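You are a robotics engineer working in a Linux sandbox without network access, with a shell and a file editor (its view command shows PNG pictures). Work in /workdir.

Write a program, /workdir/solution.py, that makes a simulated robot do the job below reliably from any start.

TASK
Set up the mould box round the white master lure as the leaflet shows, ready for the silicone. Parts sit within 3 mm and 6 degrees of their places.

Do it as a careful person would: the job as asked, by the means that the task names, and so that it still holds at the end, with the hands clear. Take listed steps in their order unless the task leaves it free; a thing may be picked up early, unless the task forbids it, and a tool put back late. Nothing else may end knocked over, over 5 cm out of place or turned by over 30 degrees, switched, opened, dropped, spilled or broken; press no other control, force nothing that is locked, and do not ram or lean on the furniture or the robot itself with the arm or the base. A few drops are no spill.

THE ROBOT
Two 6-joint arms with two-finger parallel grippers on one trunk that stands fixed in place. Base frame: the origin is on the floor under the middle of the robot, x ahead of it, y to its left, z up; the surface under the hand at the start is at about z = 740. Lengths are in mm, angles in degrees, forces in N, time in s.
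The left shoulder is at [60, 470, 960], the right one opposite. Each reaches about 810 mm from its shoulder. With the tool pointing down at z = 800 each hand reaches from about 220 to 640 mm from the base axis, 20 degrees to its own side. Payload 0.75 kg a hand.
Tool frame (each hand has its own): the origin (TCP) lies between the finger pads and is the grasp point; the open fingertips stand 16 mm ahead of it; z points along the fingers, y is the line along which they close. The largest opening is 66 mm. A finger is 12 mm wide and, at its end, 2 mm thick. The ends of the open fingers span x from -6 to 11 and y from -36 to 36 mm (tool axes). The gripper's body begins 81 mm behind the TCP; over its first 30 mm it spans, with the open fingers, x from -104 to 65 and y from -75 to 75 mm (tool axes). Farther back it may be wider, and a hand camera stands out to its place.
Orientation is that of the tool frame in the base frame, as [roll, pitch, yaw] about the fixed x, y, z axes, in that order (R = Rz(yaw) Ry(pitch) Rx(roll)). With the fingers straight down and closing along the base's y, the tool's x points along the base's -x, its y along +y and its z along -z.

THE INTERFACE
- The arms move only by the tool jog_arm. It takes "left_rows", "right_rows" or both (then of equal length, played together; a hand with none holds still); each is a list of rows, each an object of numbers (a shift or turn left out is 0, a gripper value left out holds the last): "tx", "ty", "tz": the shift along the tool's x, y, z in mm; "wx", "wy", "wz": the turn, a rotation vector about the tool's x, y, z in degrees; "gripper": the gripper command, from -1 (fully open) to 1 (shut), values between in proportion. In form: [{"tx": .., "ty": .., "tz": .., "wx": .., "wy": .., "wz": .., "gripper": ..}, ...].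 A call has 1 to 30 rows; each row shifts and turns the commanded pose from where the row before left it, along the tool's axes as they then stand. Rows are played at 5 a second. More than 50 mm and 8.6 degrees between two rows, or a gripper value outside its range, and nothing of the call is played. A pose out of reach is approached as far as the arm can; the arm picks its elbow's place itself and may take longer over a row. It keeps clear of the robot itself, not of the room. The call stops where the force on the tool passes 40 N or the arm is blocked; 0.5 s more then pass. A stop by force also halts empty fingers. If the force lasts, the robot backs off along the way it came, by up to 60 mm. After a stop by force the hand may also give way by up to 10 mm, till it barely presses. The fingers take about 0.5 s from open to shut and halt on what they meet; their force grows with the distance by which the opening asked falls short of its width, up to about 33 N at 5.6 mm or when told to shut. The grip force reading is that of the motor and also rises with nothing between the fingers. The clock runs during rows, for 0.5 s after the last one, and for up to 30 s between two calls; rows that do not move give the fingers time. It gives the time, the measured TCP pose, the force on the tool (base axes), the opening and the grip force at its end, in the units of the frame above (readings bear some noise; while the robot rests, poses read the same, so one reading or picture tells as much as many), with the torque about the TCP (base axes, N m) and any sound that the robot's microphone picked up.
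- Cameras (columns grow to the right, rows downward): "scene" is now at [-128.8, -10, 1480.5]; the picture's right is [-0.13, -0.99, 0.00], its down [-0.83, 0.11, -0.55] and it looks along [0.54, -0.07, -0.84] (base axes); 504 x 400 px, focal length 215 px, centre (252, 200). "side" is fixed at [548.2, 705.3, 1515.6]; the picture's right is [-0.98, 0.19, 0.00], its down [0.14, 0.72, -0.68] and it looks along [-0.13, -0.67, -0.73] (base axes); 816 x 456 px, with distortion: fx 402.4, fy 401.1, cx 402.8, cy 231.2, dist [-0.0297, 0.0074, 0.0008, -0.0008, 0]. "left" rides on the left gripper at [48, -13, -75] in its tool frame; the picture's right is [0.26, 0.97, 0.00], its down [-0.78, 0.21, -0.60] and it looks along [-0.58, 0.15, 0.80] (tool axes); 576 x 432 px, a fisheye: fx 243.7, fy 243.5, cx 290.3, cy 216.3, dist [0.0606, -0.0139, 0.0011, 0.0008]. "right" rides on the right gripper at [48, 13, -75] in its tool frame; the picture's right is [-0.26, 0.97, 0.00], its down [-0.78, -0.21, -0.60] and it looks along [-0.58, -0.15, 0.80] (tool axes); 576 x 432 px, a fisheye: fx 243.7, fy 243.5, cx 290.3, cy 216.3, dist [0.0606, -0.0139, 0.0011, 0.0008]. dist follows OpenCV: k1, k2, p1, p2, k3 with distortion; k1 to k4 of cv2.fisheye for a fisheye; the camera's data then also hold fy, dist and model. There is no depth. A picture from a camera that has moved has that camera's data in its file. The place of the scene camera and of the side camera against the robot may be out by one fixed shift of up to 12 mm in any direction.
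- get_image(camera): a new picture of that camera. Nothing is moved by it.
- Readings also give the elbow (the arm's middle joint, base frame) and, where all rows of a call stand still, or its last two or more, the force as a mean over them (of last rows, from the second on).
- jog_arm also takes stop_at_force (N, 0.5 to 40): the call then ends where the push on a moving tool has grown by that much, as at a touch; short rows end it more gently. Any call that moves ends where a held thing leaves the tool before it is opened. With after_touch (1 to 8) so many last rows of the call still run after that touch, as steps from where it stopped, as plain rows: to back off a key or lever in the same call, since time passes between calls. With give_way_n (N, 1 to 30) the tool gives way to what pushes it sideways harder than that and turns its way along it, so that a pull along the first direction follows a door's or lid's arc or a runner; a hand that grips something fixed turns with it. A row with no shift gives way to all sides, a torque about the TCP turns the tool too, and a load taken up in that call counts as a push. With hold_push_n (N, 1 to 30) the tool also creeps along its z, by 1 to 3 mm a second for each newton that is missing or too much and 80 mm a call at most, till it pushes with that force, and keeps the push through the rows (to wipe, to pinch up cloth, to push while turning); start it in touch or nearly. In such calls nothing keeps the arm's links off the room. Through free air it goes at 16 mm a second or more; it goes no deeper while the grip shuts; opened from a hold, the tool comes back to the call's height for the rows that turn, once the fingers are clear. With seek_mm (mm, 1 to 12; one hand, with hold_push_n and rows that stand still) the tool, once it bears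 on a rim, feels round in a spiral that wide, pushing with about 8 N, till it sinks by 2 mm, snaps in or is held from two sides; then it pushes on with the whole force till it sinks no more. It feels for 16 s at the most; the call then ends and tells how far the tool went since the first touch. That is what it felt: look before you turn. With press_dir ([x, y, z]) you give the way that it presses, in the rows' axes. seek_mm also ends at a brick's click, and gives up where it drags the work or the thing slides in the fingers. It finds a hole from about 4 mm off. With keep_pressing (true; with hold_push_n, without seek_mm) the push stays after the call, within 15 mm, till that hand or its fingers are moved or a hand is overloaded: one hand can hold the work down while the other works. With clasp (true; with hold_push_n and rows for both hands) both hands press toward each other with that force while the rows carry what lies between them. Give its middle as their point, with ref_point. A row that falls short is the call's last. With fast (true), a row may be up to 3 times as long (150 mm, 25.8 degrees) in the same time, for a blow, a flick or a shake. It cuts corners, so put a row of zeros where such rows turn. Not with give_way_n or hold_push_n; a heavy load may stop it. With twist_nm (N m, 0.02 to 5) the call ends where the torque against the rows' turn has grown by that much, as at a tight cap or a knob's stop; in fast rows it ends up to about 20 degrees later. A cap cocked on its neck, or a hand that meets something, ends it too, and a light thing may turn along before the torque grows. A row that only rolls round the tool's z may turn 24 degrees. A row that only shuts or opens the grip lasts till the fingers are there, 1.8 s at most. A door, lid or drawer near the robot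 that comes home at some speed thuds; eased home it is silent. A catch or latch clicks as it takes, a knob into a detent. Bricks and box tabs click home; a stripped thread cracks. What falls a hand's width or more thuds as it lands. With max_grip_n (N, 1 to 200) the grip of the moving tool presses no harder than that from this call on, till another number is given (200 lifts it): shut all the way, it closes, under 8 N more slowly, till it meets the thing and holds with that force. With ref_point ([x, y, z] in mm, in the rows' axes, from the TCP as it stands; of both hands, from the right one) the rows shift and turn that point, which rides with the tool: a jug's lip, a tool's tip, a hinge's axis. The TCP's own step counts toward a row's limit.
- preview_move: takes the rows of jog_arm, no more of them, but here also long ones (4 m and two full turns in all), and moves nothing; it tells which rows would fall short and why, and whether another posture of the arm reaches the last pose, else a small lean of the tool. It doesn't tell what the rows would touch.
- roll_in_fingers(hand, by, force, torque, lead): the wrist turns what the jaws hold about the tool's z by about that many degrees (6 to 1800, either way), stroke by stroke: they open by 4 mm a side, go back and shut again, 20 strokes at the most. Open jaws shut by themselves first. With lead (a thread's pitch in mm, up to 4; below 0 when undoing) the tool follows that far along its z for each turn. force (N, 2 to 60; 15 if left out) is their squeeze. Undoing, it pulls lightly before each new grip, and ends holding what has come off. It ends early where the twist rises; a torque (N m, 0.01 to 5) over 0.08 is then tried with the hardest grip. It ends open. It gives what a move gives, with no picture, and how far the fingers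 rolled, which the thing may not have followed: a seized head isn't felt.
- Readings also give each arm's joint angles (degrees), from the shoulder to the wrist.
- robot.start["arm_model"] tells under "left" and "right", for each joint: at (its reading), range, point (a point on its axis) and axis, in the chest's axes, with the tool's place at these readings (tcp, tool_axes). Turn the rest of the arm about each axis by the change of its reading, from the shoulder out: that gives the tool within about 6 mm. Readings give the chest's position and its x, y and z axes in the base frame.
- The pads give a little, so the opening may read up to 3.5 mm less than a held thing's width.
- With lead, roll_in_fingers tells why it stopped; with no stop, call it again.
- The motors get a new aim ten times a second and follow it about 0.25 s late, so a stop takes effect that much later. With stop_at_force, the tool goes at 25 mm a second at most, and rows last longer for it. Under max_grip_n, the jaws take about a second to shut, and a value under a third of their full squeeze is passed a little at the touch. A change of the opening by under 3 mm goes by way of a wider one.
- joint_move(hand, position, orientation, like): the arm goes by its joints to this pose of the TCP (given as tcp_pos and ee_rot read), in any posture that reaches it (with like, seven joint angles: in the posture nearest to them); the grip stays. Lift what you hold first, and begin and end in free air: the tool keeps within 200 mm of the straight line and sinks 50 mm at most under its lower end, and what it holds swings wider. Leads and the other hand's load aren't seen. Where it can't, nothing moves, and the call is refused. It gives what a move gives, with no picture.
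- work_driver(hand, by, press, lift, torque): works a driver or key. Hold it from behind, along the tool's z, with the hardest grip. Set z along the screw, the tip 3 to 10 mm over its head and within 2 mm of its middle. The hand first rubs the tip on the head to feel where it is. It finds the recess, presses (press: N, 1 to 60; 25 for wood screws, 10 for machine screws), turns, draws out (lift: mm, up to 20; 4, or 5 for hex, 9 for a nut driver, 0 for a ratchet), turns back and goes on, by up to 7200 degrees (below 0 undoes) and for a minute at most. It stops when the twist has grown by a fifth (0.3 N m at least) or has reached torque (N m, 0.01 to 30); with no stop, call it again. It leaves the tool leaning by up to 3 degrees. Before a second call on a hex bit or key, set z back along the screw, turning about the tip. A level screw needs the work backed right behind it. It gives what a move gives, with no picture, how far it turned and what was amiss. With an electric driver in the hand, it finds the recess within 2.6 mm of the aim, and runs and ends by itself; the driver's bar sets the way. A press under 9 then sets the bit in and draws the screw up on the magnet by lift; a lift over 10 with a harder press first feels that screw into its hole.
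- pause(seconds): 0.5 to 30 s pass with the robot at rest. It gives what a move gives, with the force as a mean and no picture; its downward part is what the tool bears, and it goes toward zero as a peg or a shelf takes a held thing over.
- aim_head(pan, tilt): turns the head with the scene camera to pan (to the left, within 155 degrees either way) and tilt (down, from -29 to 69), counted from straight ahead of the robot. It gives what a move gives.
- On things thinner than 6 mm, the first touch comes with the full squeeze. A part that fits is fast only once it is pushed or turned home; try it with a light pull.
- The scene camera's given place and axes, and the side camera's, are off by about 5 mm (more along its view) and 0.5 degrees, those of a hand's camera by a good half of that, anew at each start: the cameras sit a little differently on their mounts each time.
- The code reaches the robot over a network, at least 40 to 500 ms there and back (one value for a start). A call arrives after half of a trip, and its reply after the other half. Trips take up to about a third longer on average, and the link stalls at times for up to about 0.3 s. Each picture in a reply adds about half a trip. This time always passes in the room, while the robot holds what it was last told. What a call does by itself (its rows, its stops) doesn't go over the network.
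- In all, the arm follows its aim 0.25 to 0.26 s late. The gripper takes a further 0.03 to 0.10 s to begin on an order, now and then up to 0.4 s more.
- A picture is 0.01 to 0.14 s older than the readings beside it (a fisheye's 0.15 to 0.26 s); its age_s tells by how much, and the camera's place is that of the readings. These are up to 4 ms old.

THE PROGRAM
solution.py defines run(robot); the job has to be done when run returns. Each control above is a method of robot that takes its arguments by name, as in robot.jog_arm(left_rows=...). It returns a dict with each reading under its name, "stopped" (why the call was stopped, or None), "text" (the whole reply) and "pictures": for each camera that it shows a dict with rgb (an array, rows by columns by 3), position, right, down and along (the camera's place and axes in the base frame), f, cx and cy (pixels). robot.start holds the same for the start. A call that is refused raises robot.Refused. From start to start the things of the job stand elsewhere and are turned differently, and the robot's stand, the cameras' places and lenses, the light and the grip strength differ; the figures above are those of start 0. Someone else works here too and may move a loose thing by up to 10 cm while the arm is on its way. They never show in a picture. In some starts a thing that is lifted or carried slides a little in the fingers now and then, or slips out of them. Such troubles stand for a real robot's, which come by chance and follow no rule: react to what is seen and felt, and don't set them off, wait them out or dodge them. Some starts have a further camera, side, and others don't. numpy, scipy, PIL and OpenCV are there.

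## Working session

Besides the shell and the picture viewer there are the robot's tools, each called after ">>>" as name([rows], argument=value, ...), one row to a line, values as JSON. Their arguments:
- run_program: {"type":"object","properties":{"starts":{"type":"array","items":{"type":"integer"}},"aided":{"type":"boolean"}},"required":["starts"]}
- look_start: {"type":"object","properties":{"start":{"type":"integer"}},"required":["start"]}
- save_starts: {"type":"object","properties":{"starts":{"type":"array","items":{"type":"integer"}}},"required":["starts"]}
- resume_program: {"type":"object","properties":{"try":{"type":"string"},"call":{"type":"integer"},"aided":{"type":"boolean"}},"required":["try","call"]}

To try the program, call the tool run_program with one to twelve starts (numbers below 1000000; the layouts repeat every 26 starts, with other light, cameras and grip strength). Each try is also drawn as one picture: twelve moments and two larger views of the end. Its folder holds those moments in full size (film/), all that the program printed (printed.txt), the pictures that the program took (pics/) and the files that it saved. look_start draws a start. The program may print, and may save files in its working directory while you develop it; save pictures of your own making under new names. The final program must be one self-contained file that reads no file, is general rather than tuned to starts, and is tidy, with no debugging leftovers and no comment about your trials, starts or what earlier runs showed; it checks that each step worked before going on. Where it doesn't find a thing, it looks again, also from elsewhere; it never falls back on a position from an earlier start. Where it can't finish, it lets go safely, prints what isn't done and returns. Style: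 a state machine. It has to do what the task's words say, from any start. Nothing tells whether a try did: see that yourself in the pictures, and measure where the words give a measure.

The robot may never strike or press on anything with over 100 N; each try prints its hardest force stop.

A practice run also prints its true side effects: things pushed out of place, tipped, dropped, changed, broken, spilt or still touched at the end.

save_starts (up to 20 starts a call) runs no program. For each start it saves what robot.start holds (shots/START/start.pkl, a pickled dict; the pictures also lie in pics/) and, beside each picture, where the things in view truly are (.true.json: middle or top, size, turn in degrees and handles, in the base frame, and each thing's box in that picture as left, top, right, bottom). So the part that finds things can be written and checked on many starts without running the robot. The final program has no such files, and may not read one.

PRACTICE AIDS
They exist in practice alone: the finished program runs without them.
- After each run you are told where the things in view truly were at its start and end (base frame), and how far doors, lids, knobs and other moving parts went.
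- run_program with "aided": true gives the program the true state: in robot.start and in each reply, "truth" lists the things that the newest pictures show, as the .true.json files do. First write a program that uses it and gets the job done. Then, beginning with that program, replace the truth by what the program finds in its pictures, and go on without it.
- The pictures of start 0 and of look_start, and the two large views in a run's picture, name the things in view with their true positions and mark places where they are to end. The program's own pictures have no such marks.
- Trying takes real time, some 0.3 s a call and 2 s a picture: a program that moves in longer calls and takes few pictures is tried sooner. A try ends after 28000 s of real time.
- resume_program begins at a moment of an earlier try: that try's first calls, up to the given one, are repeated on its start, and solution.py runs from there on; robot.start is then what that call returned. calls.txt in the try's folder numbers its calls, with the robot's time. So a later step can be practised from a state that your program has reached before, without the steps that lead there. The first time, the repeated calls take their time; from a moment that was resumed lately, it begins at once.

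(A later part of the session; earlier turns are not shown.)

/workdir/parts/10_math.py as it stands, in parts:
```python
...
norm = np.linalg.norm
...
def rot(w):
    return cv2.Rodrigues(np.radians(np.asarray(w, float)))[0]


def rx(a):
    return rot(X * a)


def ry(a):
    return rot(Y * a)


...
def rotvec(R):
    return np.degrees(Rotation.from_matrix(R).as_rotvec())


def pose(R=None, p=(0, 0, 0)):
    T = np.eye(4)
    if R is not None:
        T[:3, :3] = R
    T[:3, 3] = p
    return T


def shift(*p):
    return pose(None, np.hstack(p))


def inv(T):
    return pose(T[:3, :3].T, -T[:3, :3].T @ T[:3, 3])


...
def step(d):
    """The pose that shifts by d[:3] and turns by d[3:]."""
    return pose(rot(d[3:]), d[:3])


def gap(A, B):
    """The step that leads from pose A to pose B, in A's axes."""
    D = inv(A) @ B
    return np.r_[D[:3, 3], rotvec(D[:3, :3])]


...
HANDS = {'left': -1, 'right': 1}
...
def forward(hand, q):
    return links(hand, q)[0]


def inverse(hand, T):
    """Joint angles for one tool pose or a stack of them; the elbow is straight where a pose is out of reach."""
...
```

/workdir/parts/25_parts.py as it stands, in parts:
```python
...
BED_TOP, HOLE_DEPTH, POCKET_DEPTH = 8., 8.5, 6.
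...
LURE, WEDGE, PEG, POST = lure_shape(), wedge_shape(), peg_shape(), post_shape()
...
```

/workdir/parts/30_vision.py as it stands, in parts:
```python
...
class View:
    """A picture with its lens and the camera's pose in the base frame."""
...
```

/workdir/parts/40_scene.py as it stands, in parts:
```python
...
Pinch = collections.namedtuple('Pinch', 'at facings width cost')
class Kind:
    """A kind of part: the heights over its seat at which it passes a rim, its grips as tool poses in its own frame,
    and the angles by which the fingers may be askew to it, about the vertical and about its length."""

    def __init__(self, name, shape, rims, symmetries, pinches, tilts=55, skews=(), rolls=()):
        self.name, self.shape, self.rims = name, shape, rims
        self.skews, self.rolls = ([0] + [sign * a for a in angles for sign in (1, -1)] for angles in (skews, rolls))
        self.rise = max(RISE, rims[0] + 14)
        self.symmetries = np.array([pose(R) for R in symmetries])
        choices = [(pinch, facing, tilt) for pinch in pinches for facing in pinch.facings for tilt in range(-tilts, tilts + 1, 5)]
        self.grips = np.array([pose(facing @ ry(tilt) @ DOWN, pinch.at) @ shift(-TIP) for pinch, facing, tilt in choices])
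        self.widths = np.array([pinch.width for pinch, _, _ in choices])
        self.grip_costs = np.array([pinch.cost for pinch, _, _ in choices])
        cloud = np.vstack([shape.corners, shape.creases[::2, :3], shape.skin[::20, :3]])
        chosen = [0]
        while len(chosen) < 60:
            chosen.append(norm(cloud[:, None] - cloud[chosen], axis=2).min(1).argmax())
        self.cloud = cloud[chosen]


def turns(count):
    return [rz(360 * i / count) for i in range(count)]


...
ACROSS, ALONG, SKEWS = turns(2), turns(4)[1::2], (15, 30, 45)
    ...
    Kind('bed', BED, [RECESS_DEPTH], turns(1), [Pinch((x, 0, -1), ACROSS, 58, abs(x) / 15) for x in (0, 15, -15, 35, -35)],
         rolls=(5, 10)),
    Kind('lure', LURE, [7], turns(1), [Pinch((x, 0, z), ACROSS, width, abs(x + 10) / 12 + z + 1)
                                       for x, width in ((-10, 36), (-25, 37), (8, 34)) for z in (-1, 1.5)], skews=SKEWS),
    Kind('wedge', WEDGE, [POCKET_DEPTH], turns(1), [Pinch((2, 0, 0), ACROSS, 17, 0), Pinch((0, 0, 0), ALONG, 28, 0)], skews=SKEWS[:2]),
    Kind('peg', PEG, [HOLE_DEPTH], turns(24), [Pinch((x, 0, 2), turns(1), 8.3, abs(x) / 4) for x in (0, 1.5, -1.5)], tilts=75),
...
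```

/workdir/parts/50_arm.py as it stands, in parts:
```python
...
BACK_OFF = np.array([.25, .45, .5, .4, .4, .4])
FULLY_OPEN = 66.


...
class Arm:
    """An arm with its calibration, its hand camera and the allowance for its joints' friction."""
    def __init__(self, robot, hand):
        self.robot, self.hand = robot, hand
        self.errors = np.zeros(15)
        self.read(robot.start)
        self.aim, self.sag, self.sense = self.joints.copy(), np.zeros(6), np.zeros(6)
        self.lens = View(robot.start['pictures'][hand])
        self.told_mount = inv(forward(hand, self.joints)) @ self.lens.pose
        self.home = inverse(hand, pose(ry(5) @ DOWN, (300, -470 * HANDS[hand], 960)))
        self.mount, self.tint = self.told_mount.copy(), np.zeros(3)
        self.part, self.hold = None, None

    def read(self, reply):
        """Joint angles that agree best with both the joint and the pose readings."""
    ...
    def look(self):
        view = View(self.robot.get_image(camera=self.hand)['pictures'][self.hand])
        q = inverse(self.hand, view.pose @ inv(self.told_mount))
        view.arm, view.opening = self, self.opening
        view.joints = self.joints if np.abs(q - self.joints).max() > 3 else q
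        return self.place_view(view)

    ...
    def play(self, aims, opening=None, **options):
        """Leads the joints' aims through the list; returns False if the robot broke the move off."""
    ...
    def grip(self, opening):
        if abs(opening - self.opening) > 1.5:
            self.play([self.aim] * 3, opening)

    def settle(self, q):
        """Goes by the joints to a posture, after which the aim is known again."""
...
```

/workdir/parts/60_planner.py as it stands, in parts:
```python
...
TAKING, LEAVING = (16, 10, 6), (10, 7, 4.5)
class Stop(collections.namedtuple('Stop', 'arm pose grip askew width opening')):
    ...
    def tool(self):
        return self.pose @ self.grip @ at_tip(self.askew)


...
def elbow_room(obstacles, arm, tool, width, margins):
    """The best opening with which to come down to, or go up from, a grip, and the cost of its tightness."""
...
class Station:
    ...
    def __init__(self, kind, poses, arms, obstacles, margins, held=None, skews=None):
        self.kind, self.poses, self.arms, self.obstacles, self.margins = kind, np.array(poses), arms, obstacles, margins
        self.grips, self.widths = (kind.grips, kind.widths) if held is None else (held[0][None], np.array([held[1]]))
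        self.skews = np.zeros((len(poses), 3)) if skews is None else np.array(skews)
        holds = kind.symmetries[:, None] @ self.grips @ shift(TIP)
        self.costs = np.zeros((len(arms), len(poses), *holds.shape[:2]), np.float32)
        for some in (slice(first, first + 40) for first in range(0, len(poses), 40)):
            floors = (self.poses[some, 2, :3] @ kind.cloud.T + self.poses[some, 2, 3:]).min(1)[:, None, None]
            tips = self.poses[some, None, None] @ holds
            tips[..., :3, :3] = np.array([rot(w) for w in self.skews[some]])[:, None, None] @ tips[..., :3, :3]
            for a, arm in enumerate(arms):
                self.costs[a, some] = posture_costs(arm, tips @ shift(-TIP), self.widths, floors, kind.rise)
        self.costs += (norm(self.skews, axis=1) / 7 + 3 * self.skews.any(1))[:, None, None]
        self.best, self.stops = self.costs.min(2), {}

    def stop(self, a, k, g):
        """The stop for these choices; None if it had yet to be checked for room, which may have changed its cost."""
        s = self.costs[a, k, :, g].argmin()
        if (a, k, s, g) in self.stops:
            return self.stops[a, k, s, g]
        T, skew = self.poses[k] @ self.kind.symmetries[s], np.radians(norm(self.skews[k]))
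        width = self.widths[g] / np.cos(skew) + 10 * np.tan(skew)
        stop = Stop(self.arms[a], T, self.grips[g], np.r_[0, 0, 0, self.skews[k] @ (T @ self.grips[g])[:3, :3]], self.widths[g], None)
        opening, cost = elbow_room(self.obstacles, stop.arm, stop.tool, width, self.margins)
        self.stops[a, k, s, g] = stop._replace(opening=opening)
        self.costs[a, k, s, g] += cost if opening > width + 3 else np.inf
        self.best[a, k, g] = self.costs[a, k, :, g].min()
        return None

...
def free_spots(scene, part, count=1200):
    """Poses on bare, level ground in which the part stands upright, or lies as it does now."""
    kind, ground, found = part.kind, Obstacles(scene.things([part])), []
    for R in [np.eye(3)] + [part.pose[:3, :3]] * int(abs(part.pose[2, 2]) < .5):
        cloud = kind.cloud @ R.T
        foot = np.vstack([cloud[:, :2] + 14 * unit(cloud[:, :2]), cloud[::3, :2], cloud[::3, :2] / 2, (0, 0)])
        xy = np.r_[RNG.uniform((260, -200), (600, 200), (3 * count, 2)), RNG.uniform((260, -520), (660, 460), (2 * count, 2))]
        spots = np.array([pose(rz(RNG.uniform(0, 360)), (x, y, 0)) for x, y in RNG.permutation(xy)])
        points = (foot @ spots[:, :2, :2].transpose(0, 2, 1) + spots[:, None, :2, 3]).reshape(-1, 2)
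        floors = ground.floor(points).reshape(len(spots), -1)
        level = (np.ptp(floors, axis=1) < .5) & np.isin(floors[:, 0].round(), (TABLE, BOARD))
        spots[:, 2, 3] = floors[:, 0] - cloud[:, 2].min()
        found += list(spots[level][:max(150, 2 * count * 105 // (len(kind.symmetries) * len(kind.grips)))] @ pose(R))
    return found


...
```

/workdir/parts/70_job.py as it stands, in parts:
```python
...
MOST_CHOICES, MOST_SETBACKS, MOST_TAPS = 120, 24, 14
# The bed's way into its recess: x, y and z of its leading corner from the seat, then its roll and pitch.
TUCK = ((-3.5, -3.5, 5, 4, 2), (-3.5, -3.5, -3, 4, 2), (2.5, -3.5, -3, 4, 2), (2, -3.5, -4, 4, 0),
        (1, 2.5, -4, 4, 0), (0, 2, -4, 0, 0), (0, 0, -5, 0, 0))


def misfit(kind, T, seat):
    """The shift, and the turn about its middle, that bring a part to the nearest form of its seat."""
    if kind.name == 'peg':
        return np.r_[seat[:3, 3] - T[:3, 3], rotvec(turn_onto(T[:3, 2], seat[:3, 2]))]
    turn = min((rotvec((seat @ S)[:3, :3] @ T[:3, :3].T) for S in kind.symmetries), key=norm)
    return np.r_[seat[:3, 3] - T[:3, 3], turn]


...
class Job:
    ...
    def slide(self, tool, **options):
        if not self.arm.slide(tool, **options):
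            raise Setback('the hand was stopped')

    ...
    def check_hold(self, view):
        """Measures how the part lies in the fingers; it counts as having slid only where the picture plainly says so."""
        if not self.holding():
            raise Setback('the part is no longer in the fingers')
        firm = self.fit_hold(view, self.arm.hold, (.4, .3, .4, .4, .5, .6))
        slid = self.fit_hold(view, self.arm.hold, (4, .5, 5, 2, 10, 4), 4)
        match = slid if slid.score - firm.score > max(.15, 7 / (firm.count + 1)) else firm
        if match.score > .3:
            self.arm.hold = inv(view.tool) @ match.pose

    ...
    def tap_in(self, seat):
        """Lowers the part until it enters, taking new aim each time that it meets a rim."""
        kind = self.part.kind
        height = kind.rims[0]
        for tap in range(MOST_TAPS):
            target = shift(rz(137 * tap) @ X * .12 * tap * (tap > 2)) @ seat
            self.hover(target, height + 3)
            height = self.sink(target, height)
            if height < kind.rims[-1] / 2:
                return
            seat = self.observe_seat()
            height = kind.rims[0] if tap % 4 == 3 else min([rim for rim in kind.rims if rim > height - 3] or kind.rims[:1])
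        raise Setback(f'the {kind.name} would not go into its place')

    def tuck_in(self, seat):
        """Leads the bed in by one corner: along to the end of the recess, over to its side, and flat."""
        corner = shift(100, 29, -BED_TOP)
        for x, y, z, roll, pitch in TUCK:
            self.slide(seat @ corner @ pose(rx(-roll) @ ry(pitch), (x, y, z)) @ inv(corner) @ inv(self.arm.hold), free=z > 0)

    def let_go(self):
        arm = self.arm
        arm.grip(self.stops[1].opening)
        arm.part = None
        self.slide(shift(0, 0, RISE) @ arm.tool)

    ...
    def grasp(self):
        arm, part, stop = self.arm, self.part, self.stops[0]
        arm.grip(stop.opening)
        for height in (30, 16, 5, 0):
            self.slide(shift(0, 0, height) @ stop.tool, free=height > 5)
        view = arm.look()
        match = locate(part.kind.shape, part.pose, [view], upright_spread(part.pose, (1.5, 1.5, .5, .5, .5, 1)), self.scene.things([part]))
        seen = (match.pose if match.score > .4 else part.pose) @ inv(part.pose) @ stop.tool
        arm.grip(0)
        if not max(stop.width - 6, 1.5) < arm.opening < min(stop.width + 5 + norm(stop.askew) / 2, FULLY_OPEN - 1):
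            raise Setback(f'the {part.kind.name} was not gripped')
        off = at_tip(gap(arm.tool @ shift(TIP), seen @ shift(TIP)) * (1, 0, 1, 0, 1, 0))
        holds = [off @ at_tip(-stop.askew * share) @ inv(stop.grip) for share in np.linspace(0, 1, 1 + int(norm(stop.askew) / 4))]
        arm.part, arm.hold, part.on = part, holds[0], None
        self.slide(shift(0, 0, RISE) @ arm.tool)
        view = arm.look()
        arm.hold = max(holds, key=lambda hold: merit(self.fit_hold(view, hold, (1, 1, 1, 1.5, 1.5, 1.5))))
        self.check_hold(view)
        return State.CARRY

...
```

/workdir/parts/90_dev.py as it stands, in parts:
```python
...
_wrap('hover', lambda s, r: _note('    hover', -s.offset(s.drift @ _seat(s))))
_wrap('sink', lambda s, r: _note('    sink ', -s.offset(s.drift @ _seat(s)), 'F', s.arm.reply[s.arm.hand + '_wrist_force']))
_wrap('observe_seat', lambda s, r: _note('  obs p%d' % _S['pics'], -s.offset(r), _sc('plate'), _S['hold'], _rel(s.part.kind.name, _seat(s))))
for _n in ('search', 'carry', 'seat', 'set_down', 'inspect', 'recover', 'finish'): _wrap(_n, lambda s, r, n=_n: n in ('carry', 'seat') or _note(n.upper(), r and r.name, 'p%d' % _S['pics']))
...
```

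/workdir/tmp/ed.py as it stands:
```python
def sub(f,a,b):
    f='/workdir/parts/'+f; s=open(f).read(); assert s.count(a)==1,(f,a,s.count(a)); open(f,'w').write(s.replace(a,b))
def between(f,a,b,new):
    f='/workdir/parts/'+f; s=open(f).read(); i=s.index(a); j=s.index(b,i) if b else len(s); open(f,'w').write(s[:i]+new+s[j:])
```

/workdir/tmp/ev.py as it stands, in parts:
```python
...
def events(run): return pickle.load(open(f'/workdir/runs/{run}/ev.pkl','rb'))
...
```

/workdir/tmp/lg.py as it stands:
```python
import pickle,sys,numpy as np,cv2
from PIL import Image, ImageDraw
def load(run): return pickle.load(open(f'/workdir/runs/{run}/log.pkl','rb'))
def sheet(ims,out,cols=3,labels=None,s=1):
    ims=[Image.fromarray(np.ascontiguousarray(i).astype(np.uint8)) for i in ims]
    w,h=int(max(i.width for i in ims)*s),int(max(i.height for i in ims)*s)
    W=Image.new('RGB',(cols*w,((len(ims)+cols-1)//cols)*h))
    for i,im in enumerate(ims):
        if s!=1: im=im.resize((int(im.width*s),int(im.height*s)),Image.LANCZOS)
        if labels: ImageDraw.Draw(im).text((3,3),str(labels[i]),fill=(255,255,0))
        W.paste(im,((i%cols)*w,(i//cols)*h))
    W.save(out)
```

```bash
cd /workdir; cat tmp/lib.py; cat > tmp/c2.py <<'E'
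import sys; sys.path.insert(0,'/workdir/tmp')
from ev import *
np.set_printoptions(suppress=True,linewidth=200,precision=1,floatmode='fixed')
for run in sys.argv[1:]:
    ev=events(run); last=None; out=[]
    for e in ev:
        if e[0]=='call' and 'left_tcp_pos' in e[4]: last=e[4]
        if e[0]=='view':
            h=e[2]; d=forward(h,e[3])[:3,3]-np.array(last[h+'_tcp_pos'])
            out.append('p%d %s'%(e[1],d))
    print(run,*out[17:])
E
python3 tmp/c2.py 013_start0 013_start12 013_start5; grep tuck runs/013_start13/log.txt | head -16;  grep tuck runs/013_start5/log.txt | head -16
```

```text
import glob,os,sys,pickle,time
sys.path.insert(0,'/workdir/tmp')
for _f in sorted(glob.glob('/workdir/parts/[0-8]*.py')): exec(compile(open(_f).read(),_f,'exec'))
from lg import load,sheet
np.set_printoptions(suppress=True,linewidth=200,precision=2)
def reading(r,h): return pose(Rotation.from_euler('xyz', r[h + '_ee_rot'], degrees=True).as_matrix(), r[h + '_tcp_pos'])
def draw(v,items,z=2,im=None,col=(255,0,255),blockers=(),gam=.8):
    if im is None: im=cv2.resize((255*(v.rgb/255.)**gam).astype(np.uint8),None,fx=z,fy=z,interpolation=cv2.INTER_CUBIC)
    for shape,T in items:
        for p in Edges(v,shape,T,blockers,3000).pixels: cv2.circle(im,tuple(np.round(((p+.5)*z-.5)*16).astype(int)),10,col,-1,cv2.LINE_AA,4)
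    return im
def crop(im,uv,r,z):
    M=np.array([[z,0,(r-uv[0])*z],[0,z,(r-uv[1])*z]],float); return cv2.warpAffine(im,M,(int(2*r*z),int(2*r*z)),flags=cv2.INTER_CUBIC)
def zoom(v,items,at,r,size=340,blockers=(),gam=.8):
    uv=v.project(np.array(at,float)); z=size/2/r; im=crop((255*(v.rgb/255.)**gam).astype(np.uint8),uv,r,z)
    for k,(shape,T) in enumerate(items):
        for p in Edges(v,shape,T,blockers,3000).pixels: cv2.circle(im,tuple(np.round((p-uv+r)*z*16).astype(int)),10,[(255,0,255),(0,255,255),(0,255,0),(255,255,0)][k%4],-1,cv2.LINE_AA,4)
    return im
013_start0 p18 [0.5 0.2 0.2] p19 [-1.6 -1.3 -0.9] p20 [0.9 0.7 0.5] p21 [-3.1  0.1 -0.4] p22 [-0.6  0.2  0.3] p23 [ 0.3  0.0 -0.1] p24 [ 0.2 -0.3  0.6] p25 [ 0.1  0.1 -0.4] p26 [-0.0 -1.1 -0.6] p27 [ 0.4 -1.0 -0.1] p28 [-0.0 -1.2 -0.5] p29 [-2.5  0.7 -0.5] p30 [-2.6  0.7 -0.5] p31 [-2.7  0.7 -0.4] p32 [-1.8  1.4 -0.7] p33 [-2.0  1.3 -0.5] p34 [-2.0  1.3 -0.3] p35 [-1.1 -1.8 -0.2] p36 [-1.2 -1.7 -0.7] p37 [ 0.8 -0.0 -0.1] p38 [0.8 0.1 0.3] p39 [0.8 0.5 0.6] p40 [1.0 0.4 0.1] p41 [1.0 0.4 0.2] p42 [1.1 0.4 0.1] p43 [-0.2 -0.9 -0.0] p44 [ 0.0 -1.1  0.1] p45 [-0.5 -0.8  0.0] p46 [-2.6  0.6 -0.1] p47 [-2.3  0.8  0.0] p48 [-2.8  0.7  0.1] p49 [-2.5  0.4  0.2] p50 [-2.7  0.7  0.0]
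013_start12 p18 [ 0.2 -0.1 -0.2] p19 [ 0.4 -0.2  0.1] p20 [ 0.5 -0.3 -0.1] p21 [ 0.3  2.3 -0.1] p22 [0.1 2.7 0.1] p23 [0.2 2.7 0.3] p24 [-1.0  0.3 -0.1] p25 [-0.8  0.6 -0.4] p26 [-1.2 -0.1  0.1] p27 [-1.5  0.3 -0.5] p28 [-1.1 -0.1  0.4] p29 [-1.0  0.1 -0.1] p30 [-0.6 -0.3 -0.3] p31 [-0.8 -0.4 -0.2] p32 [-0.5 -0.7 -0.1] p33 [-0.0  2.6 -0.5] p34 [-0.3  2.6 -0.4] p35 [-0.3 -0.1 -0.3] p36 [ 0.2 -0.3 -0.2] p37 [0.3 0.2 0.4] p38 [-0.4 -0.1  0.3] p39 [ 0.1 -0.1 -0.4] p40 [-0.1 -0.3 -0.3] p41 [-0.1 -0.5 -0.1] p42 [-0.1  2.7 -0.2] p43 [-0.3  2.7 -0.0] p44 [-0.1  2.8 -0.4] p45 [-0.0  2.9  0.0] p46 [-0.4  2.8 -0.0] p47 [-0.1  2.3 -0.2] p48 [-0.3  2.7 -0.0] p49 [-0.2  2.8 -0.2] p50 [ 0.5  2.4 -0.0] p51 [-0.2  2.8 -0.1] p52 [-0.3  2.7 -0.1]
013_start5 p18 [-1.8 -0.3 -0.4] p19 [-1.8 -0.3 -0.2] p20 [-1.6 -0.3 -0.1] p21 [-0.3  1.9 -0.1] p22 [-0.2  2.0 -0.2] p23 [0.1 1.4 1.8] p24 [ 0.7 -0.4  0.1] p25 [1.5 0.1 0.2] p26 [ 0.6 -0.5 -0.1] p27 [ 0.5 -0.4  0.1] p28 [ 1.1 -0.1  0.1] p29 [ 0.7 -0.5 -0.1] p30 [ 0.8 -0.4  0.2] p31 [ 0.6 -0.3  0.1] p32 [-0.9 -0.7  0.0] p33 [-0.4 -0.9 -0.0] p34 [-0.9 -0.8  0.3] p35 [-0.0  0.0  0.0] p36 [ 0.0 -0.1  0.2] p37 [0.4 0.2 0.1] p38 [ 0.1 -0.1  0.1] p39 [0.4 0.0 0.2] p40 [-0.5 -0.5 -0.1] p41 [-0.3 -0.6  0.1] p42 [-0.5 -0.4  0.3] p43 [-0.5 -0.5  0.1] p44 [-0.4 -0.5  0.2] p45 [-0.4  2.0 -0.0] p46 [-0.1  1.6 -0.2] p47 [-0.5  1.8  0.2] p48 [-0.2  0.5 -0.0] p49 [-0.4  0.4 -0.1] p50 [-0.0  0.3  0.3] p51 [ 0.7 -0.4 -0.1] p52 [ 0.8 -0.6  0.1] p53 [ 0.9 -0.2  0.1]
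 138.1 c57     tuck [-2.4 -4.5 14.5 -4.5  1.9 -0.0] F [14.5, 13.9, -5.6]
 139.6 c58     tuck [-2.6 -2.3  4.4 -3.9  2.0 -0.1] F [-4.8, -5.9, 3.0]
 140.9 c59     tuck [-0.5 -4.4  3.3 -4.0  2.2  0.1] F [-14.6, -17.9, 2.9]
 142.2 c60     tuck [-0.9 -5.8  2.2 -4.3  0.3 -0.0] F [13.8, 12.8, -4.5]
 143.3 c61     tuck [-0.8 -0.8  2.9 -4.5 -0.1 -0.5] F [14.5, 12.6, -4.8]
 144.6 c62     tuck [ 2.2 -1.1  2.7 -0.5 -0.5 -0.1] F [-13.4, -13.4, 5.2]
 145.7 c63     tuck [ 3.3 -2.4  2.7 -0.6 -0.6 -0.1] F [-14.8, -13.3, 6.8]
 190.4 c89     tuck [-2.9 -3.1 14.1 -4.2  2.1  0.0] F [14.1, 13.6, -4.7]
 191.7 c90     tuck [-3.5 -0.1  3.4 -3.5  2.3  0.2] F [-4.1, -5.3, 3.2]
 193.0 c91     tuck [-1.0 -2.2  2.7 -3.6  2.6  0.2] F [-13.0, -16.5, 2.0]
 194.2 c92     tuck [-1.1 -5.1  2.7 -3.8  0.4  0.1] F [13.5, 13.1, -3.7]
 195.3 c93     tuck [-1.1 -0.9  3.2 -4.2  0.1 -0.2] F [15.1, 13.6, -4.0]
 196.6 c94     tuck [ 1.4  0.5  1.8 -0.2 -0.2  0.0] F [-12.4, -12.1, 6.4]
 197.7 c95     tuck [ 1.6  0.1  1.6  0.1 -0.1  0.1] F [1.1, 2.5, 11.0]
 238.2 c120     tuck [-1.0 -4.6 15.2 -4.4  1.4 -0.1] F [13.9, 14.0, -4.8]
 239.7 c121     tuck [-1.9 -3.4  4.1 -4.3  1.6 -0.1] F [-6.5, -7.7, 2.2]
 139.9 c58     tuck [-5.0 -2.6  8.1 -3.9  2.3 -0.2] F [-13.9, 20.2, -0.9]
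 140.9 c59     tuck [-2.2 -2.4  4.3 -4.0  1.7 -0.1] F [-7.7, 13.4, 2.4]
 142.1 c60     tuck [ 2.0 -0.5  4.0 -3.5  1.7 -0.0] F [-11.4, 21.5, 0.4]
 143.3 c61     tuck [ 2.8 -0.2  2.2 -3.7 -0.3 -0.0] F [12.6, -22.0, -3.6]
 144.6 c62     tuck [ 4.4  4.0  4.2 -3.5 -0.7  0.0] F [-10.4, 15.1, 4.5]
 145.8 c63     tuck [ 3.1  3.9  3.1  0.4 -0.5  0.1] F [12.0, -20.4, -3.6]
 146.8 c64     tuck [ 3.3  3.4  2.8  0.5 -0.7  0.1] F [12.7, -20.7, -3.5]
 186.0 c89     tuck [-2.3 -2.8  9.3 -4.1  1.9 -0.3] F [-6.9, -7.2, 0.3]
 187.1 c90     tuck [-3.2 -2.0  4.6 -4.0  2.0 -0.1] F [-1.8, -0.9, 4.0]
 188.3 c91     tuck [-0.1 -3.6  5.5 -3.6  2.6  0.1] F [8.9, 13.7, -6.3]
 189.5 c92     tuck [-0.3 -4.1  1.1 -3.8  0.4  0.1] F [-6.2, -7.7, 2.9]
 190.6 c93     tuck [-1.1  0.1  1.3 -3.9  0.2  0.2] F [-10.4, -9.0, 5.1]
 191.8 c94     tuck [-1.1 -0.2 -0.6 -0.1  0.2 -0.0] F [6.9, 10.2, -3.4]
 193.0 c95     tuck [-0.9 -0.0 -0.7  0.0  0.2 -0.0] F [-2.8, -1.4, 9.6]
```

```bash
cd /workdir; cat > tmp/c3.py <<'E'
import sys; sys.path.insert(0,'/workdir/tmp')
from ev import *
np.set_printoptions(suppress=True,linewidth=200,precision=2,floatmode='fixed')
for run in sys.argv[1:]:
    ev=events(run); last=None; D={'left':[],'right':[]}
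    for e in ev:
        if e[0]=='call' and 'left_tcp_pos' in e[4]: last=e[4]
        if e[0]=='view':
            h=e[2]; a=Arm.__new__(Arm); a.hand=h; a.read(last)
            D[h].append((forward(h,e[3]),forward(h,a.joints),e[1]))
    for h,L in D.items():
        def res(x,rotb=1):
            return np.array([gap(E,pose(rot(x[3:6]*rotb)@T[:3,:3],T[:3,3]+x[:3])@step(x[6:])) for E,T,_ in L])
        s=least_squares(lambda x:np.r_[(res(x)*(1,1,1,4,4,4)).ravel(),x*.02],np.zeros(12),loss='soft_l1',f_scale=.3)
        r=res(s.x); r0=res(np.zeros(12))
        print(run,h,len(L),'raw',r0.std(0),'fit',s.x[:6],'res',r.std(0),'max',np.abs(r).max(0)[:3],[L[i][2] for i in np.flatnonzero(norm(r[:,:3],axis=1)>.7)])
E
python3 tmp/c3.py 013_start0 013_start12 013_start5 013_start13 012_start5 012_start8; python3 - <<'E'
import pickle
d=pickle.load(open('/workdir/shots/0/start.pkl','rb'))
print({k:v for k,v in d['pictures']['left'].items() if k!='rgb'})
E
```

```text
013_start0 left 30 raw [1.01 0.79 0.34 0.04 0.04 0.02] fit [-1.25 -0.05 -0.61 -0.03 -0.03 -0.06] res [0.14 0.13 0.18 0.02 0.02 0.02] max [0.37 0.30 0.44] []
013_start0 right 20 raw [0.49 0.47 0.19 0.05 0.04 0.02] fit [ 0.32  0.60  0.38 -0.03 -0.01 -0.11] res [0.21 0.17 0.20 0.03 0.03 0.03] max [0.56 0.44 0.52] [39]
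013_start12 left 42 raw [0.79 1.01 0.37 0.04 0.05 0.04] fit [-0.14  1.19 -0.87 -0.03 -0.02  0.02] res [0.17 0.17 0.19 0.04 0.04 0.03] max [0.66 0.55 0.39] [50]
013_start12 right 10 raw [0.46 0.23 0.27 0.02 0.04 0.01] fit [ 0.53 -0.52  0.44 -0.04 -0.05  0.05] res [0.12 0.10 0.17 0.02 0.02 0.02] max [0.25 0.22 0.28] []
013_start5 left 30 raw [0.70 0.66 0.40 0.05 0.07 0.03] fit [-0.93  0.67 -0.56 -0.04  0.06  0.08] res [0.23 0.16 0.35 0.03 0.06 0.03] max [0.85 0.40 1.76] [23, 33]
013_start5 right 23 raw [0.36 0.38 0.17 0.07 0.04 0.02] fit [ 0.50  0.13  0.05 -0.05  0.07  0.05] res [0.15 0.22 0.15 0.02 0.02 0.02] max [0.25 0.43 0.29] []
013_start13 left 11 raw [0.98 0.97 0.43 0.02 0.02 0.03] fit [-0.99 -1.06 -0.60 -0.01 -0.01  0.06] res [0.31 0.17 0.10 0.02 0.02 0.03] max [0.87 0.33 0.16] [2]
013_start13 right 42 raw [0.45 0.33 0.34 0.04 0.04 0.05] fit [-0.22  0.69  0.22 -0.01  0.00  0.07] res [0.18 0.18 0.31 0.04 0.03 0.05] max [0.60 0.44 1.57] [16, 34]
012_start5 left 43 raw [0.80 0.60 0.28 0.05 0.04 0.02] fit [-1.01  0.75 -0.52 -0.03  0.07  0.02] res [0.13 0.15 0.19 0.02 0.02 0.02] max [0.26 0.51 0.60] []
012_start5 right 69 raw [0.22 0.32 0.19 0.05 0.04 0.03] fit [ 0.45  0.17  0.16 -0.05  0.07  0.02] res [0.16 0.16 0.18 0.02 0.03 0.02] max [0.57 0.47 0.44] []
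012_start8 left 14 raw [0.43 0.58 0.32 0.03 0.08 0.03] fit [ 0.38 -0.90 -0.47  0.02 -0.07 -0.07] res [0.22 0.15 0.30 0.03 0.05 0.03] max [0.73 0.41 0.94] [77]
012_start8 right 75 raw [0.28 0.33 0.28 0.06 0.05 0.03] fit [-0.48  0.08  0.07 -0.01 -0.08  0.00] res [0.20 0.15 0.24 0.03 0.04 0.03] max [0.93 0.44 0.97] [49, 63]
{'position': array([ 226.4,   77.4, 1128. ]), 'right': array([-0.2544,  0.9671,  0.0099]), 'down': array([0.7787, 0.1987, 0.5951]), 'along': array([ 0.5735,  0.1591, -0.8036]), 'f': 243.7, 'cx': 290.3, 'cy': 216.3, 'fy': 243.5, 'dist': array([ 0.0606, -0.0139,  0.0011,  0.0008]), 'model': 'fisheye', 'age_s': 0.17}
```

```bash
cd /workdir; cat > tmp/c4.py <<'E'
import sys; sys.path.insert(0,'/workdir/tmp')
from ev import *
np.set_printoptions(suppress=True,linewidth=200,precision=2,floatmode='fixed')
for run in sys.argv[1:]:
    ev=events(run); last=None; D={'left':[],'right':[]}; M={}
    st=pickle.load(open('/workdir/shots/%s/start.pkl'%run.split('start')[1],'rb'))
    for e in ev:
        if e[0]=='call' and 'left_tcp_pos' in e[4]: last=e[4]
        if e[0]=='view':
            h=e[2]; a=Arm.__new__(Arm); a.hand=h; a.read(last); M[h]=e[6]
            D[h].append((forward(h,e[3]),forward(h,a.joints),e[1]))
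    for h,L in D.items():
        a=Arm.__new__(Arm); a.hand=h; a.read(st); told=inv(forward(h,a.joints))@View(st['pictures'][h]).pose
        def res(x): return np.array([gap(E@told,shift(x[:3])@T@told@step(x[3:])) for E,T,_ in L])
        s=least_squares(lambda x:np.r_[(res(x)*(1,1,1,4,4,4)).ravel(),x*.02],np.zeros(9),loss='soft_l1',f_scale=.3)
        print(run,h,'told',told[:3,3],rotvec(told[:3,:3]),'unshifted',(told@step(s.x[3:]))[:3,3],'calib',M[h][:3,3],rotvec(M[h][:3,:3]))
E
python3 tmp/c4.py 013_start{0,12,5,13,1,17,22,11} 012_start5 012_start8 | sort -k2,2 -s
```

```text
013_start0 left told [ 49.60 -12.77 -73.57] [-31.13 -24.09  72.46] unshifted [ 48.19 -12.76 -74.43] calib [ 47.73 -14.41 -77.94] [-31.22 -23.83  72.05]
013_start12 left told [ 48.45 -11.35 -73.68] [-31.17 -24.00  72.41] unshifted [ 48.27 -12.76 -74.66] calib [ 52.56 -11.92 -77.38] [-31.19 -23.87  72.14]
013_start5 left told [ 49.20 -12.17 -73.81] [-31.10 -23.88  72.40] unshifted [ 48.24 -12.78 -74.42] calib [ 52.22 -16.07 -76.44] [-31.44 -23.99  72.22]
013_start13 left told [ 49.24 -13.64 -73.94] [-31.15 -23.99  72.40] unshifted [ 48.27 -12.84 -74.42] calib [ 47.92 -15.32 -75.31] [-31.22 -23.75  71.98]
013_start1 left told [ 47.16 -11.94 -73.71] [-31.10 -23.84  72.36] unshifted [ 48.20 -12.78 -74.63] calib [ 48.87 -10.79 -72.44] [-31.52 -23.92  72.57]
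013_start17 left told [ 49.22 -14.02 -73.74] [-31.25 -23.93  72.42] unshifted [ 48.31 -12.81 -74.62] calib [ 49.14 -12.59 -74.28] [-31.40 -23.76  72.16]
013_start22 left told [ 47.20 -12.45 -73.89] [-31.18 -23.98  72.45] unshifted [ 48.26 -12.77 -74.58] calib [ 43.72 -12.00 -71.05] [-31.28 -24.09  72.23]
013_start11 left told [ 48.32 -13.83 -73.80] [-31.19 -23.99  72.34] unshifted [ 48.34 -12.76 -74.45] calib [ 52.48 -12.12 -78.66] [-31.36 -23.94  72.05]
012_start5 left told [ 49.20 -12.17 -73.81] [-31.10 -23.88  72.40] unshifted [ 48.23 -12.81 -74.42] calib [ 52.22 -16.07 -76.44] [-31.43 -23.98  72.22]
012_start8 left told [ 47.62 -13.74 -73.94] [-31.20 -24.09  72.38] unshifted [ 48.20 -12.88 -74.45] calib [ 50.76 -12.26 -75.87] [-31.60 -23.94  72.17]
013_start0 right told [ 47.65  13.23 -74.56] [-25.63 -33.49 100.89] unshifted [ 48.24  12.77 -74.42] calib [ 48.44  16.82 -69.43] [-25.71 -33.48 101.12]
013_start12 right told [ 47.61  12.44 -74.81] [-25.73 -33.43 100.78] unshifted [ 47.98  12.90 -74.36] calib [ 45.30  15.56 -72.53] [-26.06 -33.47 100.95]
013_start5 right told [ 47.62  13.22 -74.67] [-25.57 -33.39 100.73] unshifted [ 48.21  12.80 -74.59] calib [ 50.68  13.66 -72.17] [-25.86 -33.31 101.03]
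013_start13 right told [ 48.33  13.56 -74.79] [-25.69 -33.36 100.79] unshifted [ 48.22  12.81 -74.59] calib [ 47.28  12.64 -72.36] [-25.71 -33.53 100.95]
013_start1 right told [ 48.13  11.94 -74.73] [-25.66 -33.27 100.79] unshifted [ 48.09  12.71 -74.24] calib [ 52.42  12.08 -77.25] [-25.76 -33.49 100.98]
013_start17 right told [ 48.62  13.54 -74.66] [-25.74 -33.29 100.85] unshifted [ 48.21  12.76 -74.64] calib [ 46.28  12.13 -72.11] [-25.79 -33.37 100.89]
013_start22 right told [ 48.07  12.00 -74.65] [-25.66 -33.48 100.83] unshifted [ 48.24  12.81 -74.66] calib [ 50.75  15.55 -75.00] [-25.69 -33.44 101.08]
013_start11 right told [ 48.61  13.17 -74.86] [-25.71 -33.41 100.81] unshifted [ 48.25  12.80 -74.71] calib [ 48.12  11.33 -76.18] [-25.55 -33.44 100.94]
012_start5 right told [ 47.62  13.22 -74.67] [-25.57 -33.39 100.73] unshifted [ 48.26  12.79 -74.61] calib [ 50.68  13.66 -72.17] [-25.86 -33.31 101.02]
012_start8 right told [ 48.54  12.74 -74.79] [-25.78 -33.41 100.80] unshifted [ 48.23  12.83 -74.65] calib [ 50.10  12.88 -76.05] [-25.65 -33.64 100.80]
```

```bash
cd /workdir; python3 tmp/ev.py 013_start17 25 26 30 013_start0 33 34 38 013_start1 30 44 45 r=150 size=420
```

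```text
(no output)
```

View /workdir/tmp/a.png

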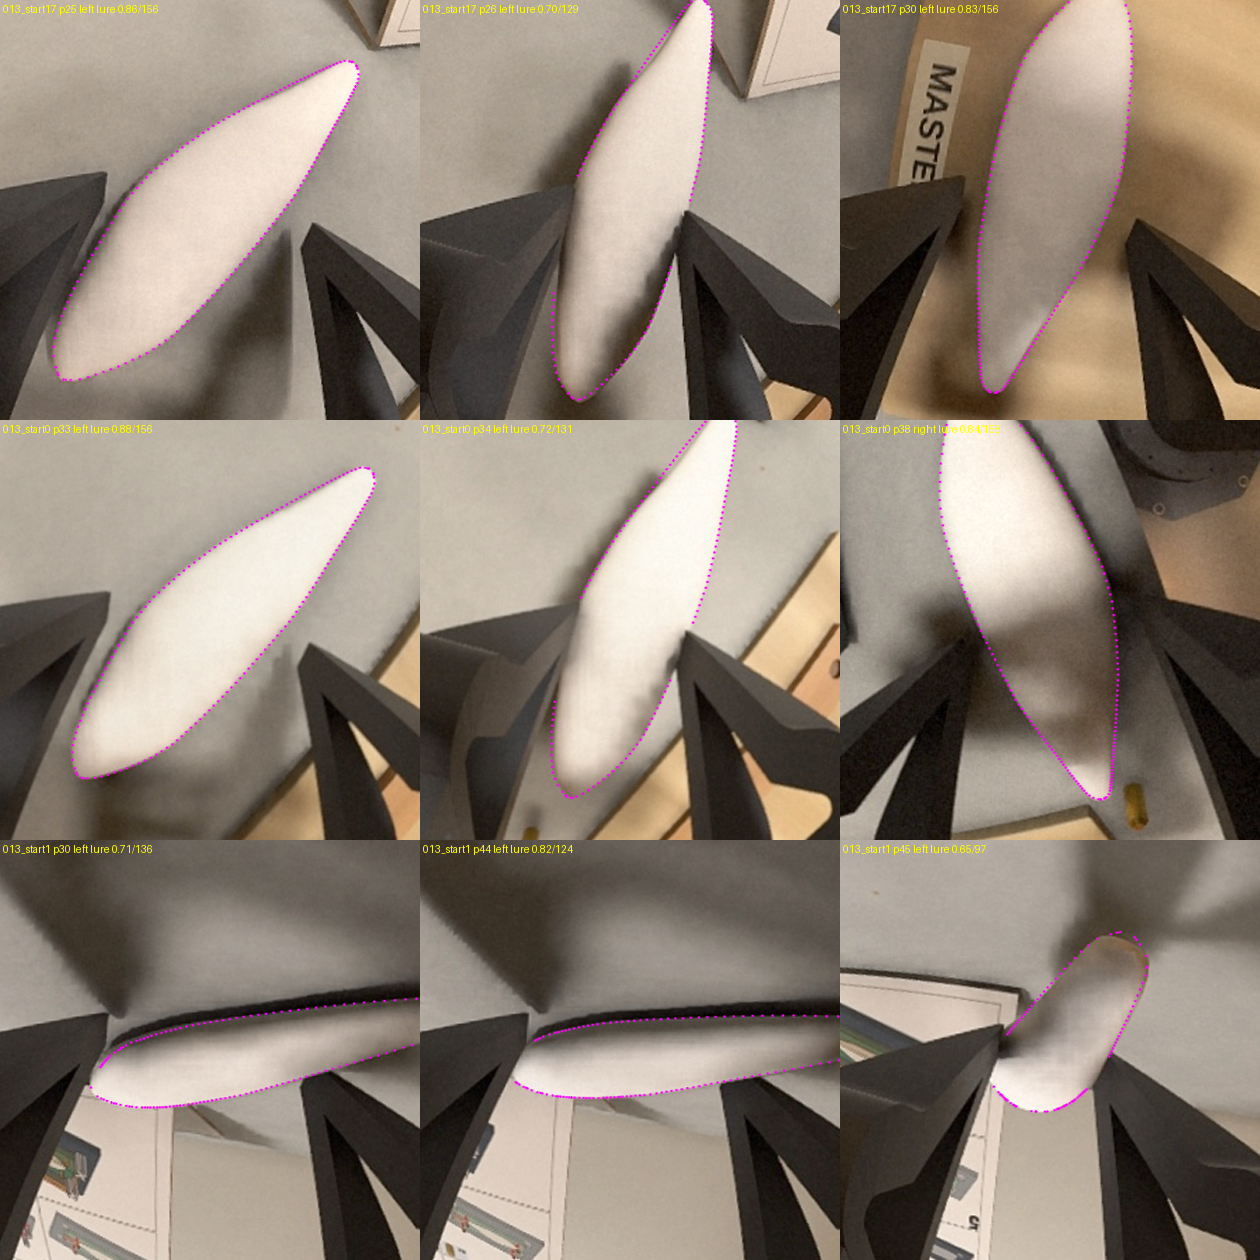

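```bash
cd /workdir; cat tmp/ed.py; python3 - <<'E'
import sys; sys.path.insert(0,'/workdir/tmp')
from ev import *
ev=events('013_start12')
for e in ev:
    if e[0]=='match' and e[1] in (32,33,34,35) and e[2]=='wedge': print(e[1],'%.2f/%d'%(e[5],e[6]),(e[4][:3,3]-e[3][:3,3]).round(1),rotvec(e[4][:3,:3]@e[3][:3,:3].T).round(1))
E
python3 tmp/ev.py 013_start12 32 33 34 r=70 size=420
```

```text
def sub(f,a,b):
    f='/workdir/parts/'+f; s=open(f).read(); assert s.count(a)==1,(f,a,s.count(a)); open(f,'w').write(s.replace(a,b))
def between(f,a,b,new):
    f='/workdir/parts/'+f; s=open(f).read(); i=s.index(a); j=s.index(b,i) if b else len(s); open(f,'w').write(s[:i]+new+s[j:])
32 0.68/103 [ 0.3 -0.2 -0.9] [ 1.1  0.4 -1.4]
32 0.55/104 [-0.  -0.1 -0. ] [ 0.   0.1 -0.3]
32 0.74/104 [ 0.2 -0.1 -1.4] [ 1.   0.9 -1.8]
33 0.68/105 [ 0.1 -0.  -0.1] [-0.2  0.   0.2]
33 0.81/120 [0.1 0.1 4.1] [-3.3 -7.8  0.1]
34 0.68/104 [-0.1 -0.  -0.2] [-0.2 -0.1  0.2]
34 0.84/119 [0.  0.3 4.3] [-3.  -8.   0.1]
35 0.71/119 [ 0.3 -0.1 -0.2] [0.1 0.  0. ]
35 0.86/118 [ 0.3  0.1 -2.7] [-0.5 -7.7 -0.1]
```

View /workdir/tmp/a.png

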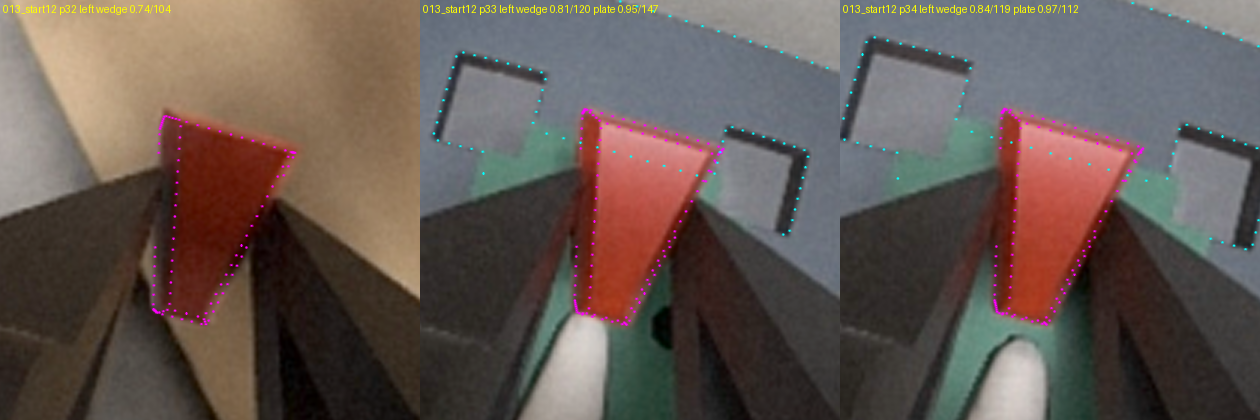

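```bash
cd /workdir
python3 - <<'E'
import sys; sys.path.insert(0,'/workdir/tmp')
from ed import *
sub('50_arm.py',"""        self.told_mount = inv(forward(hand, self.joints)) @ self.lens.pose
""","""        tool = forward(hand, self.joints)
        self.told_mount = pose(tool[:3, :3].T @ self.lens.pose[:3, :3], CAMERA_AT * (1, HANDS[hand], 1))
        self.told_shift = self.lens.eye - (tool @ self.told_mount)[:3, 3]
""")
sub('50_arm.py',"FULLY_OPEN = 66.\n","FULLY_OPEN, FULL_FORCE = 66., 200\nCAMERA_AT = np.array([48.2, 12.8, -74.5])\n")
sub('50_arm.py',"""        q = inverse(self.hand, view.pose @ inv(self.told_mount))
        view.arm, view.opening = self, self.opening
        view.joints = self.joints if np.abs(q - self.joints).max() > 3 else q
""","""        q = inverse(self.hand, shift(-self.told_shift) @ view.pose @ inv(self.told_mount))
        self.joints = self.joints if np.abs(q - self.joints).max() > 3 else q
        view.arm, view.joints, view.opening = self, self.joints, self.opening
""")
sub('50_arm.py',"""            self.play([self.aim] * 3, opening)
""","""            self.play([self.aim] * 3, opening, max_grip_n=FULL_FORCE)

    def loosen(self, force):
        self.play([self.aim] * 3, max_grip_n=force)
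""")
sub('40_scene.py','''    """A kind of part: the heights over its seat at which it passes a rim, its grips as tool poses in its own frame,
    and the angles by which the fingers may be askew to it, about the vertical and about its length."""

    def __init__(self, name, shape, rims, symmetries, pinches, tilts=55, skews=(), rolls=()):
        self.name, self.shape, self.rims = name, shape, rims
''','''    """A kind of part: the heights over its seat at which it passes a rim, its grips as tool poses in its own frame,
    the angles by which the fingers may be askew to it, about the vertical and about its length,
    and the height from which it may be left to settle."""

    def __init__(self, name, shape, rims, symmetries, pinches, tilts=55, skews=(), rolls=(), drop=0):
        self.name, self.shape, self.rims, self.drop = name, shape, rims, drop
''')
sub('40_scene.py',"rolls=(5, 10)),","rolls=(5, 10), drop=3),")
between('40_scene.py',"    Kind('lure'","    Kind('wedge'","""    Kind('lure', LURE, [7], turns(1), [Pinch((x, 0, -4), ACROSS, width, abs(x + 12) / 8) for x, width in ((-12, 36), (-25, 37), (4, 34))],
         skews=SKEWS, drop=6),
""")
sub('60_planner.py',"""        self.kind, self.poses, self.arms, self.obstacles, self.margins = kind, np.array(poses), arms, obstacles, margins
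""","""        self.kind, self.poses, self.arms, self.obstacles, self.margins = kind, np.array(poses), arms, obstacles, margins
        self.lift = shift(0, 0, kind.drop * (margins is LEAVING))
""")
sub('60_planner.py',"            tips = self.poses[some, None, None] @ holds\n","            tips = self.lift @ self.poses[some, None, None] @ holds\n")
sub('60_planner.py',"elbow_room(self.obstacles, stop.arm, stop.tool, width, self.margins)","elbow_room(self.obstacles, stop.arm, self.lift @ stop.tool, width, self.margins)")
sub('60_planner.py',"""        spots[:, 2, 3] = floors[:, 0] - cloud[:, 2].min()
""","""        for other in (other for other in scene.parts if other is not part):
            at = np.einsum('nij,ni->nj', spots[:, :2, :2], other.pose[:2, 3] - spots[:, :2, 3])
            level &= (np.abs(at) > np.abs(cloud[:, :2]).max(0) + 24).any(1)
        spots[:, 2, 3] = floors[:, 0] - cloud[:, 2].min()
""")
sub('70_job.py',"slid if slid.score - firm.score > max(.15, 7 / (firm.count + 1)) else firm","slid if slid.score > 1.3 * firm.score + 4 / (firm.count + 1) else firm")
sub('70_job.py',"            if height < kind.rims[-1] / 2:","            if height < kind.rims[-1] / 2 + kind.drop:")
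sub('70_job.py',"""        arm.grip(0)
        if not max(""","""        for opening in (0, min(FULLY_OPEN, stop.width + 10), 0) if stop.askew.any() else (0,):
            arm.grip(opening)
        if not max(""")
between('70_job.py',"# The bed's way","\n\ndef misfit","""# The bed's way into its recess: x, y and z of its leading corner from the seat, then its roll and pitch.
TUCK = ((-3.5, -3.5, 5, 4, 2), (-3.5, -3.5, -3, 4, 2), (4, -3.5, -4, 4, 1), (3, 3.5, -4, 3, 0), (0, 0, -4, 0, 0))
LOOSE_GRIP = 2
""")
between('70_job.py',"    def tuck_in","    def let_go",'''    def tuck_in(self, seat):
        """Leads the bed in by one corner, loosely held: along to the end of the recess, over to its side, and flat."""
        corner = shift(100, 29, -BED_TOP)
        for count, (x, y, z, roll, pitch) in enumerate(TUCK):
            self.slide(seat @ corner @ pose(rx(-roll) @ ry(pitch), (x, y, z)) @ inv(corner) @ inv(self.arm.hold), free=z > 0)
            if count == 1:
                self.arm.loosen(LOOSE_GRIP)

''')
sub('90_dev.py',"'F', s.arm.reply[s.arm.hand + '_wrist_force'])\nJob.slide","'F', s.arm.reply[s.arm.hand + '_wrist_force'], 'o', s.arm.opening, s.arm.reply[s.arm.hand + '_grasp_force'])\nJob.slide")
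E
./build.sh "limit=330,skip=('peg','post','long wall','short wall')"; cd tmp; cat p1.py
```

```text
2013 solution.py
from off import *
import json
from scipy.spatial.transform import Rotation
def truth(s):
    T={}
    for c in ['side','scene','left','right']:
        for t in json.load(open(f'/workdir/shots/{s}/pics/000_{c}.true.json'))['things']: T[(t['name'],tuple(t['centre']))]=t
    return list(T.values())
KN={'parting bed':'bed','master lure':'lure','sprue wedge':'wedge','brass key peg':'peg','grooved corner post':'post','long mould wall':'long wall','short mould wall':'short wall'}
def tpose(t): return pose(rz(t['yaw'])@(ry(90) if t['tilt']>60 else np.eye(3)),t['centre'])
def scene_of(s):
    T=truth(s); sc=Scene(); pl=[t for t in T if t['name']=='mould plate'][0]
    if os.path.exists('fix%d.pkl'%s):
        A,V,C=pickle.load(open('boot%d.pkl'%s,'rb')); F=pickle.load(open('fix%d.pkl'%s,'rb')); sc.fixtures|={n:(dict(LANDMARKS,room=ROOM,leaflet=LEAFLET)[n],F[n][1]) for n in F}
    else:
        L=[t for t in T if 'long' in t['name']]; L.sort(key=lambda t:t['centre'][0]); y=L[0]['yaw']+90
        sc.fixtures|={'room':(ROOM,shift(247,-720,740)),'walls board':(WALLS_BOARD,pose(rz(y),(*L[0]['centre'][:2],749))@shift(-50,0,0))}
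    sc.fixtures['plate']=(PLATE,pose(rz(pl['yaw']),(*pl['centre'][:2],TABLE+PLATE_TOP)))
    sc.parts=[Part(KN[t['name']],tpose(t)) for t in T if t['name'] in KN]
    return sc
if __name__=='__main__':
  st=pickle.load(open('/workdir/shots/0/start.pkl','rb')); arms=[Arm(Fake(st),h) for h in HANDS]
  for s in map(int,sys.argv[1:]):
    sc=scene_of(s); txt=[]; t0=time.time()
    for places in sc.steps:
        k=places[0].kind; w=[]
        while any(p.part is None for p in places):
            r=plan(sc,arms,[p for p in sc.parts if p.kind is k and not p.place],[p for p in places if p.part is None])
            if r is None:
                c=plan_clearing(sc,arms,[p for p in sc.parts if p.kind is k and not p.place][0])
                if c: c[0].pose=c[2][-1].pose; w.append('CLEAR(%s %s)'%(c[0].kind.name,c[0].pose[:2,3].round())); continue
                w.append('NONE'); part=[p for p in sc.parts if p.kind is k and not p.place][0]; place=[p for p in places if p.part is None][0]; part.pose=sc.seats(place)[0]
            else:
                part,place,stops=r; cost=0; part.pose=stops[-1].pose; w.append(''.join(x.arm.hand[0] for x in stops[::2])+'%d'%max(angle(x.tool[:3,2],-Z) for x in stops)+''.join('s%.0f'%norm(x.askew) for x in stops if x.askew.any())+'E'*int(k.name=='post' and stops[0].width>60))
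            part.place,place.part=place,part
        txt.append(k.name[:4]+' '+' '.join(w))
    print(s,'%.0fs'%(time.time()-t0),' | '.join(txt),flush=True)
```

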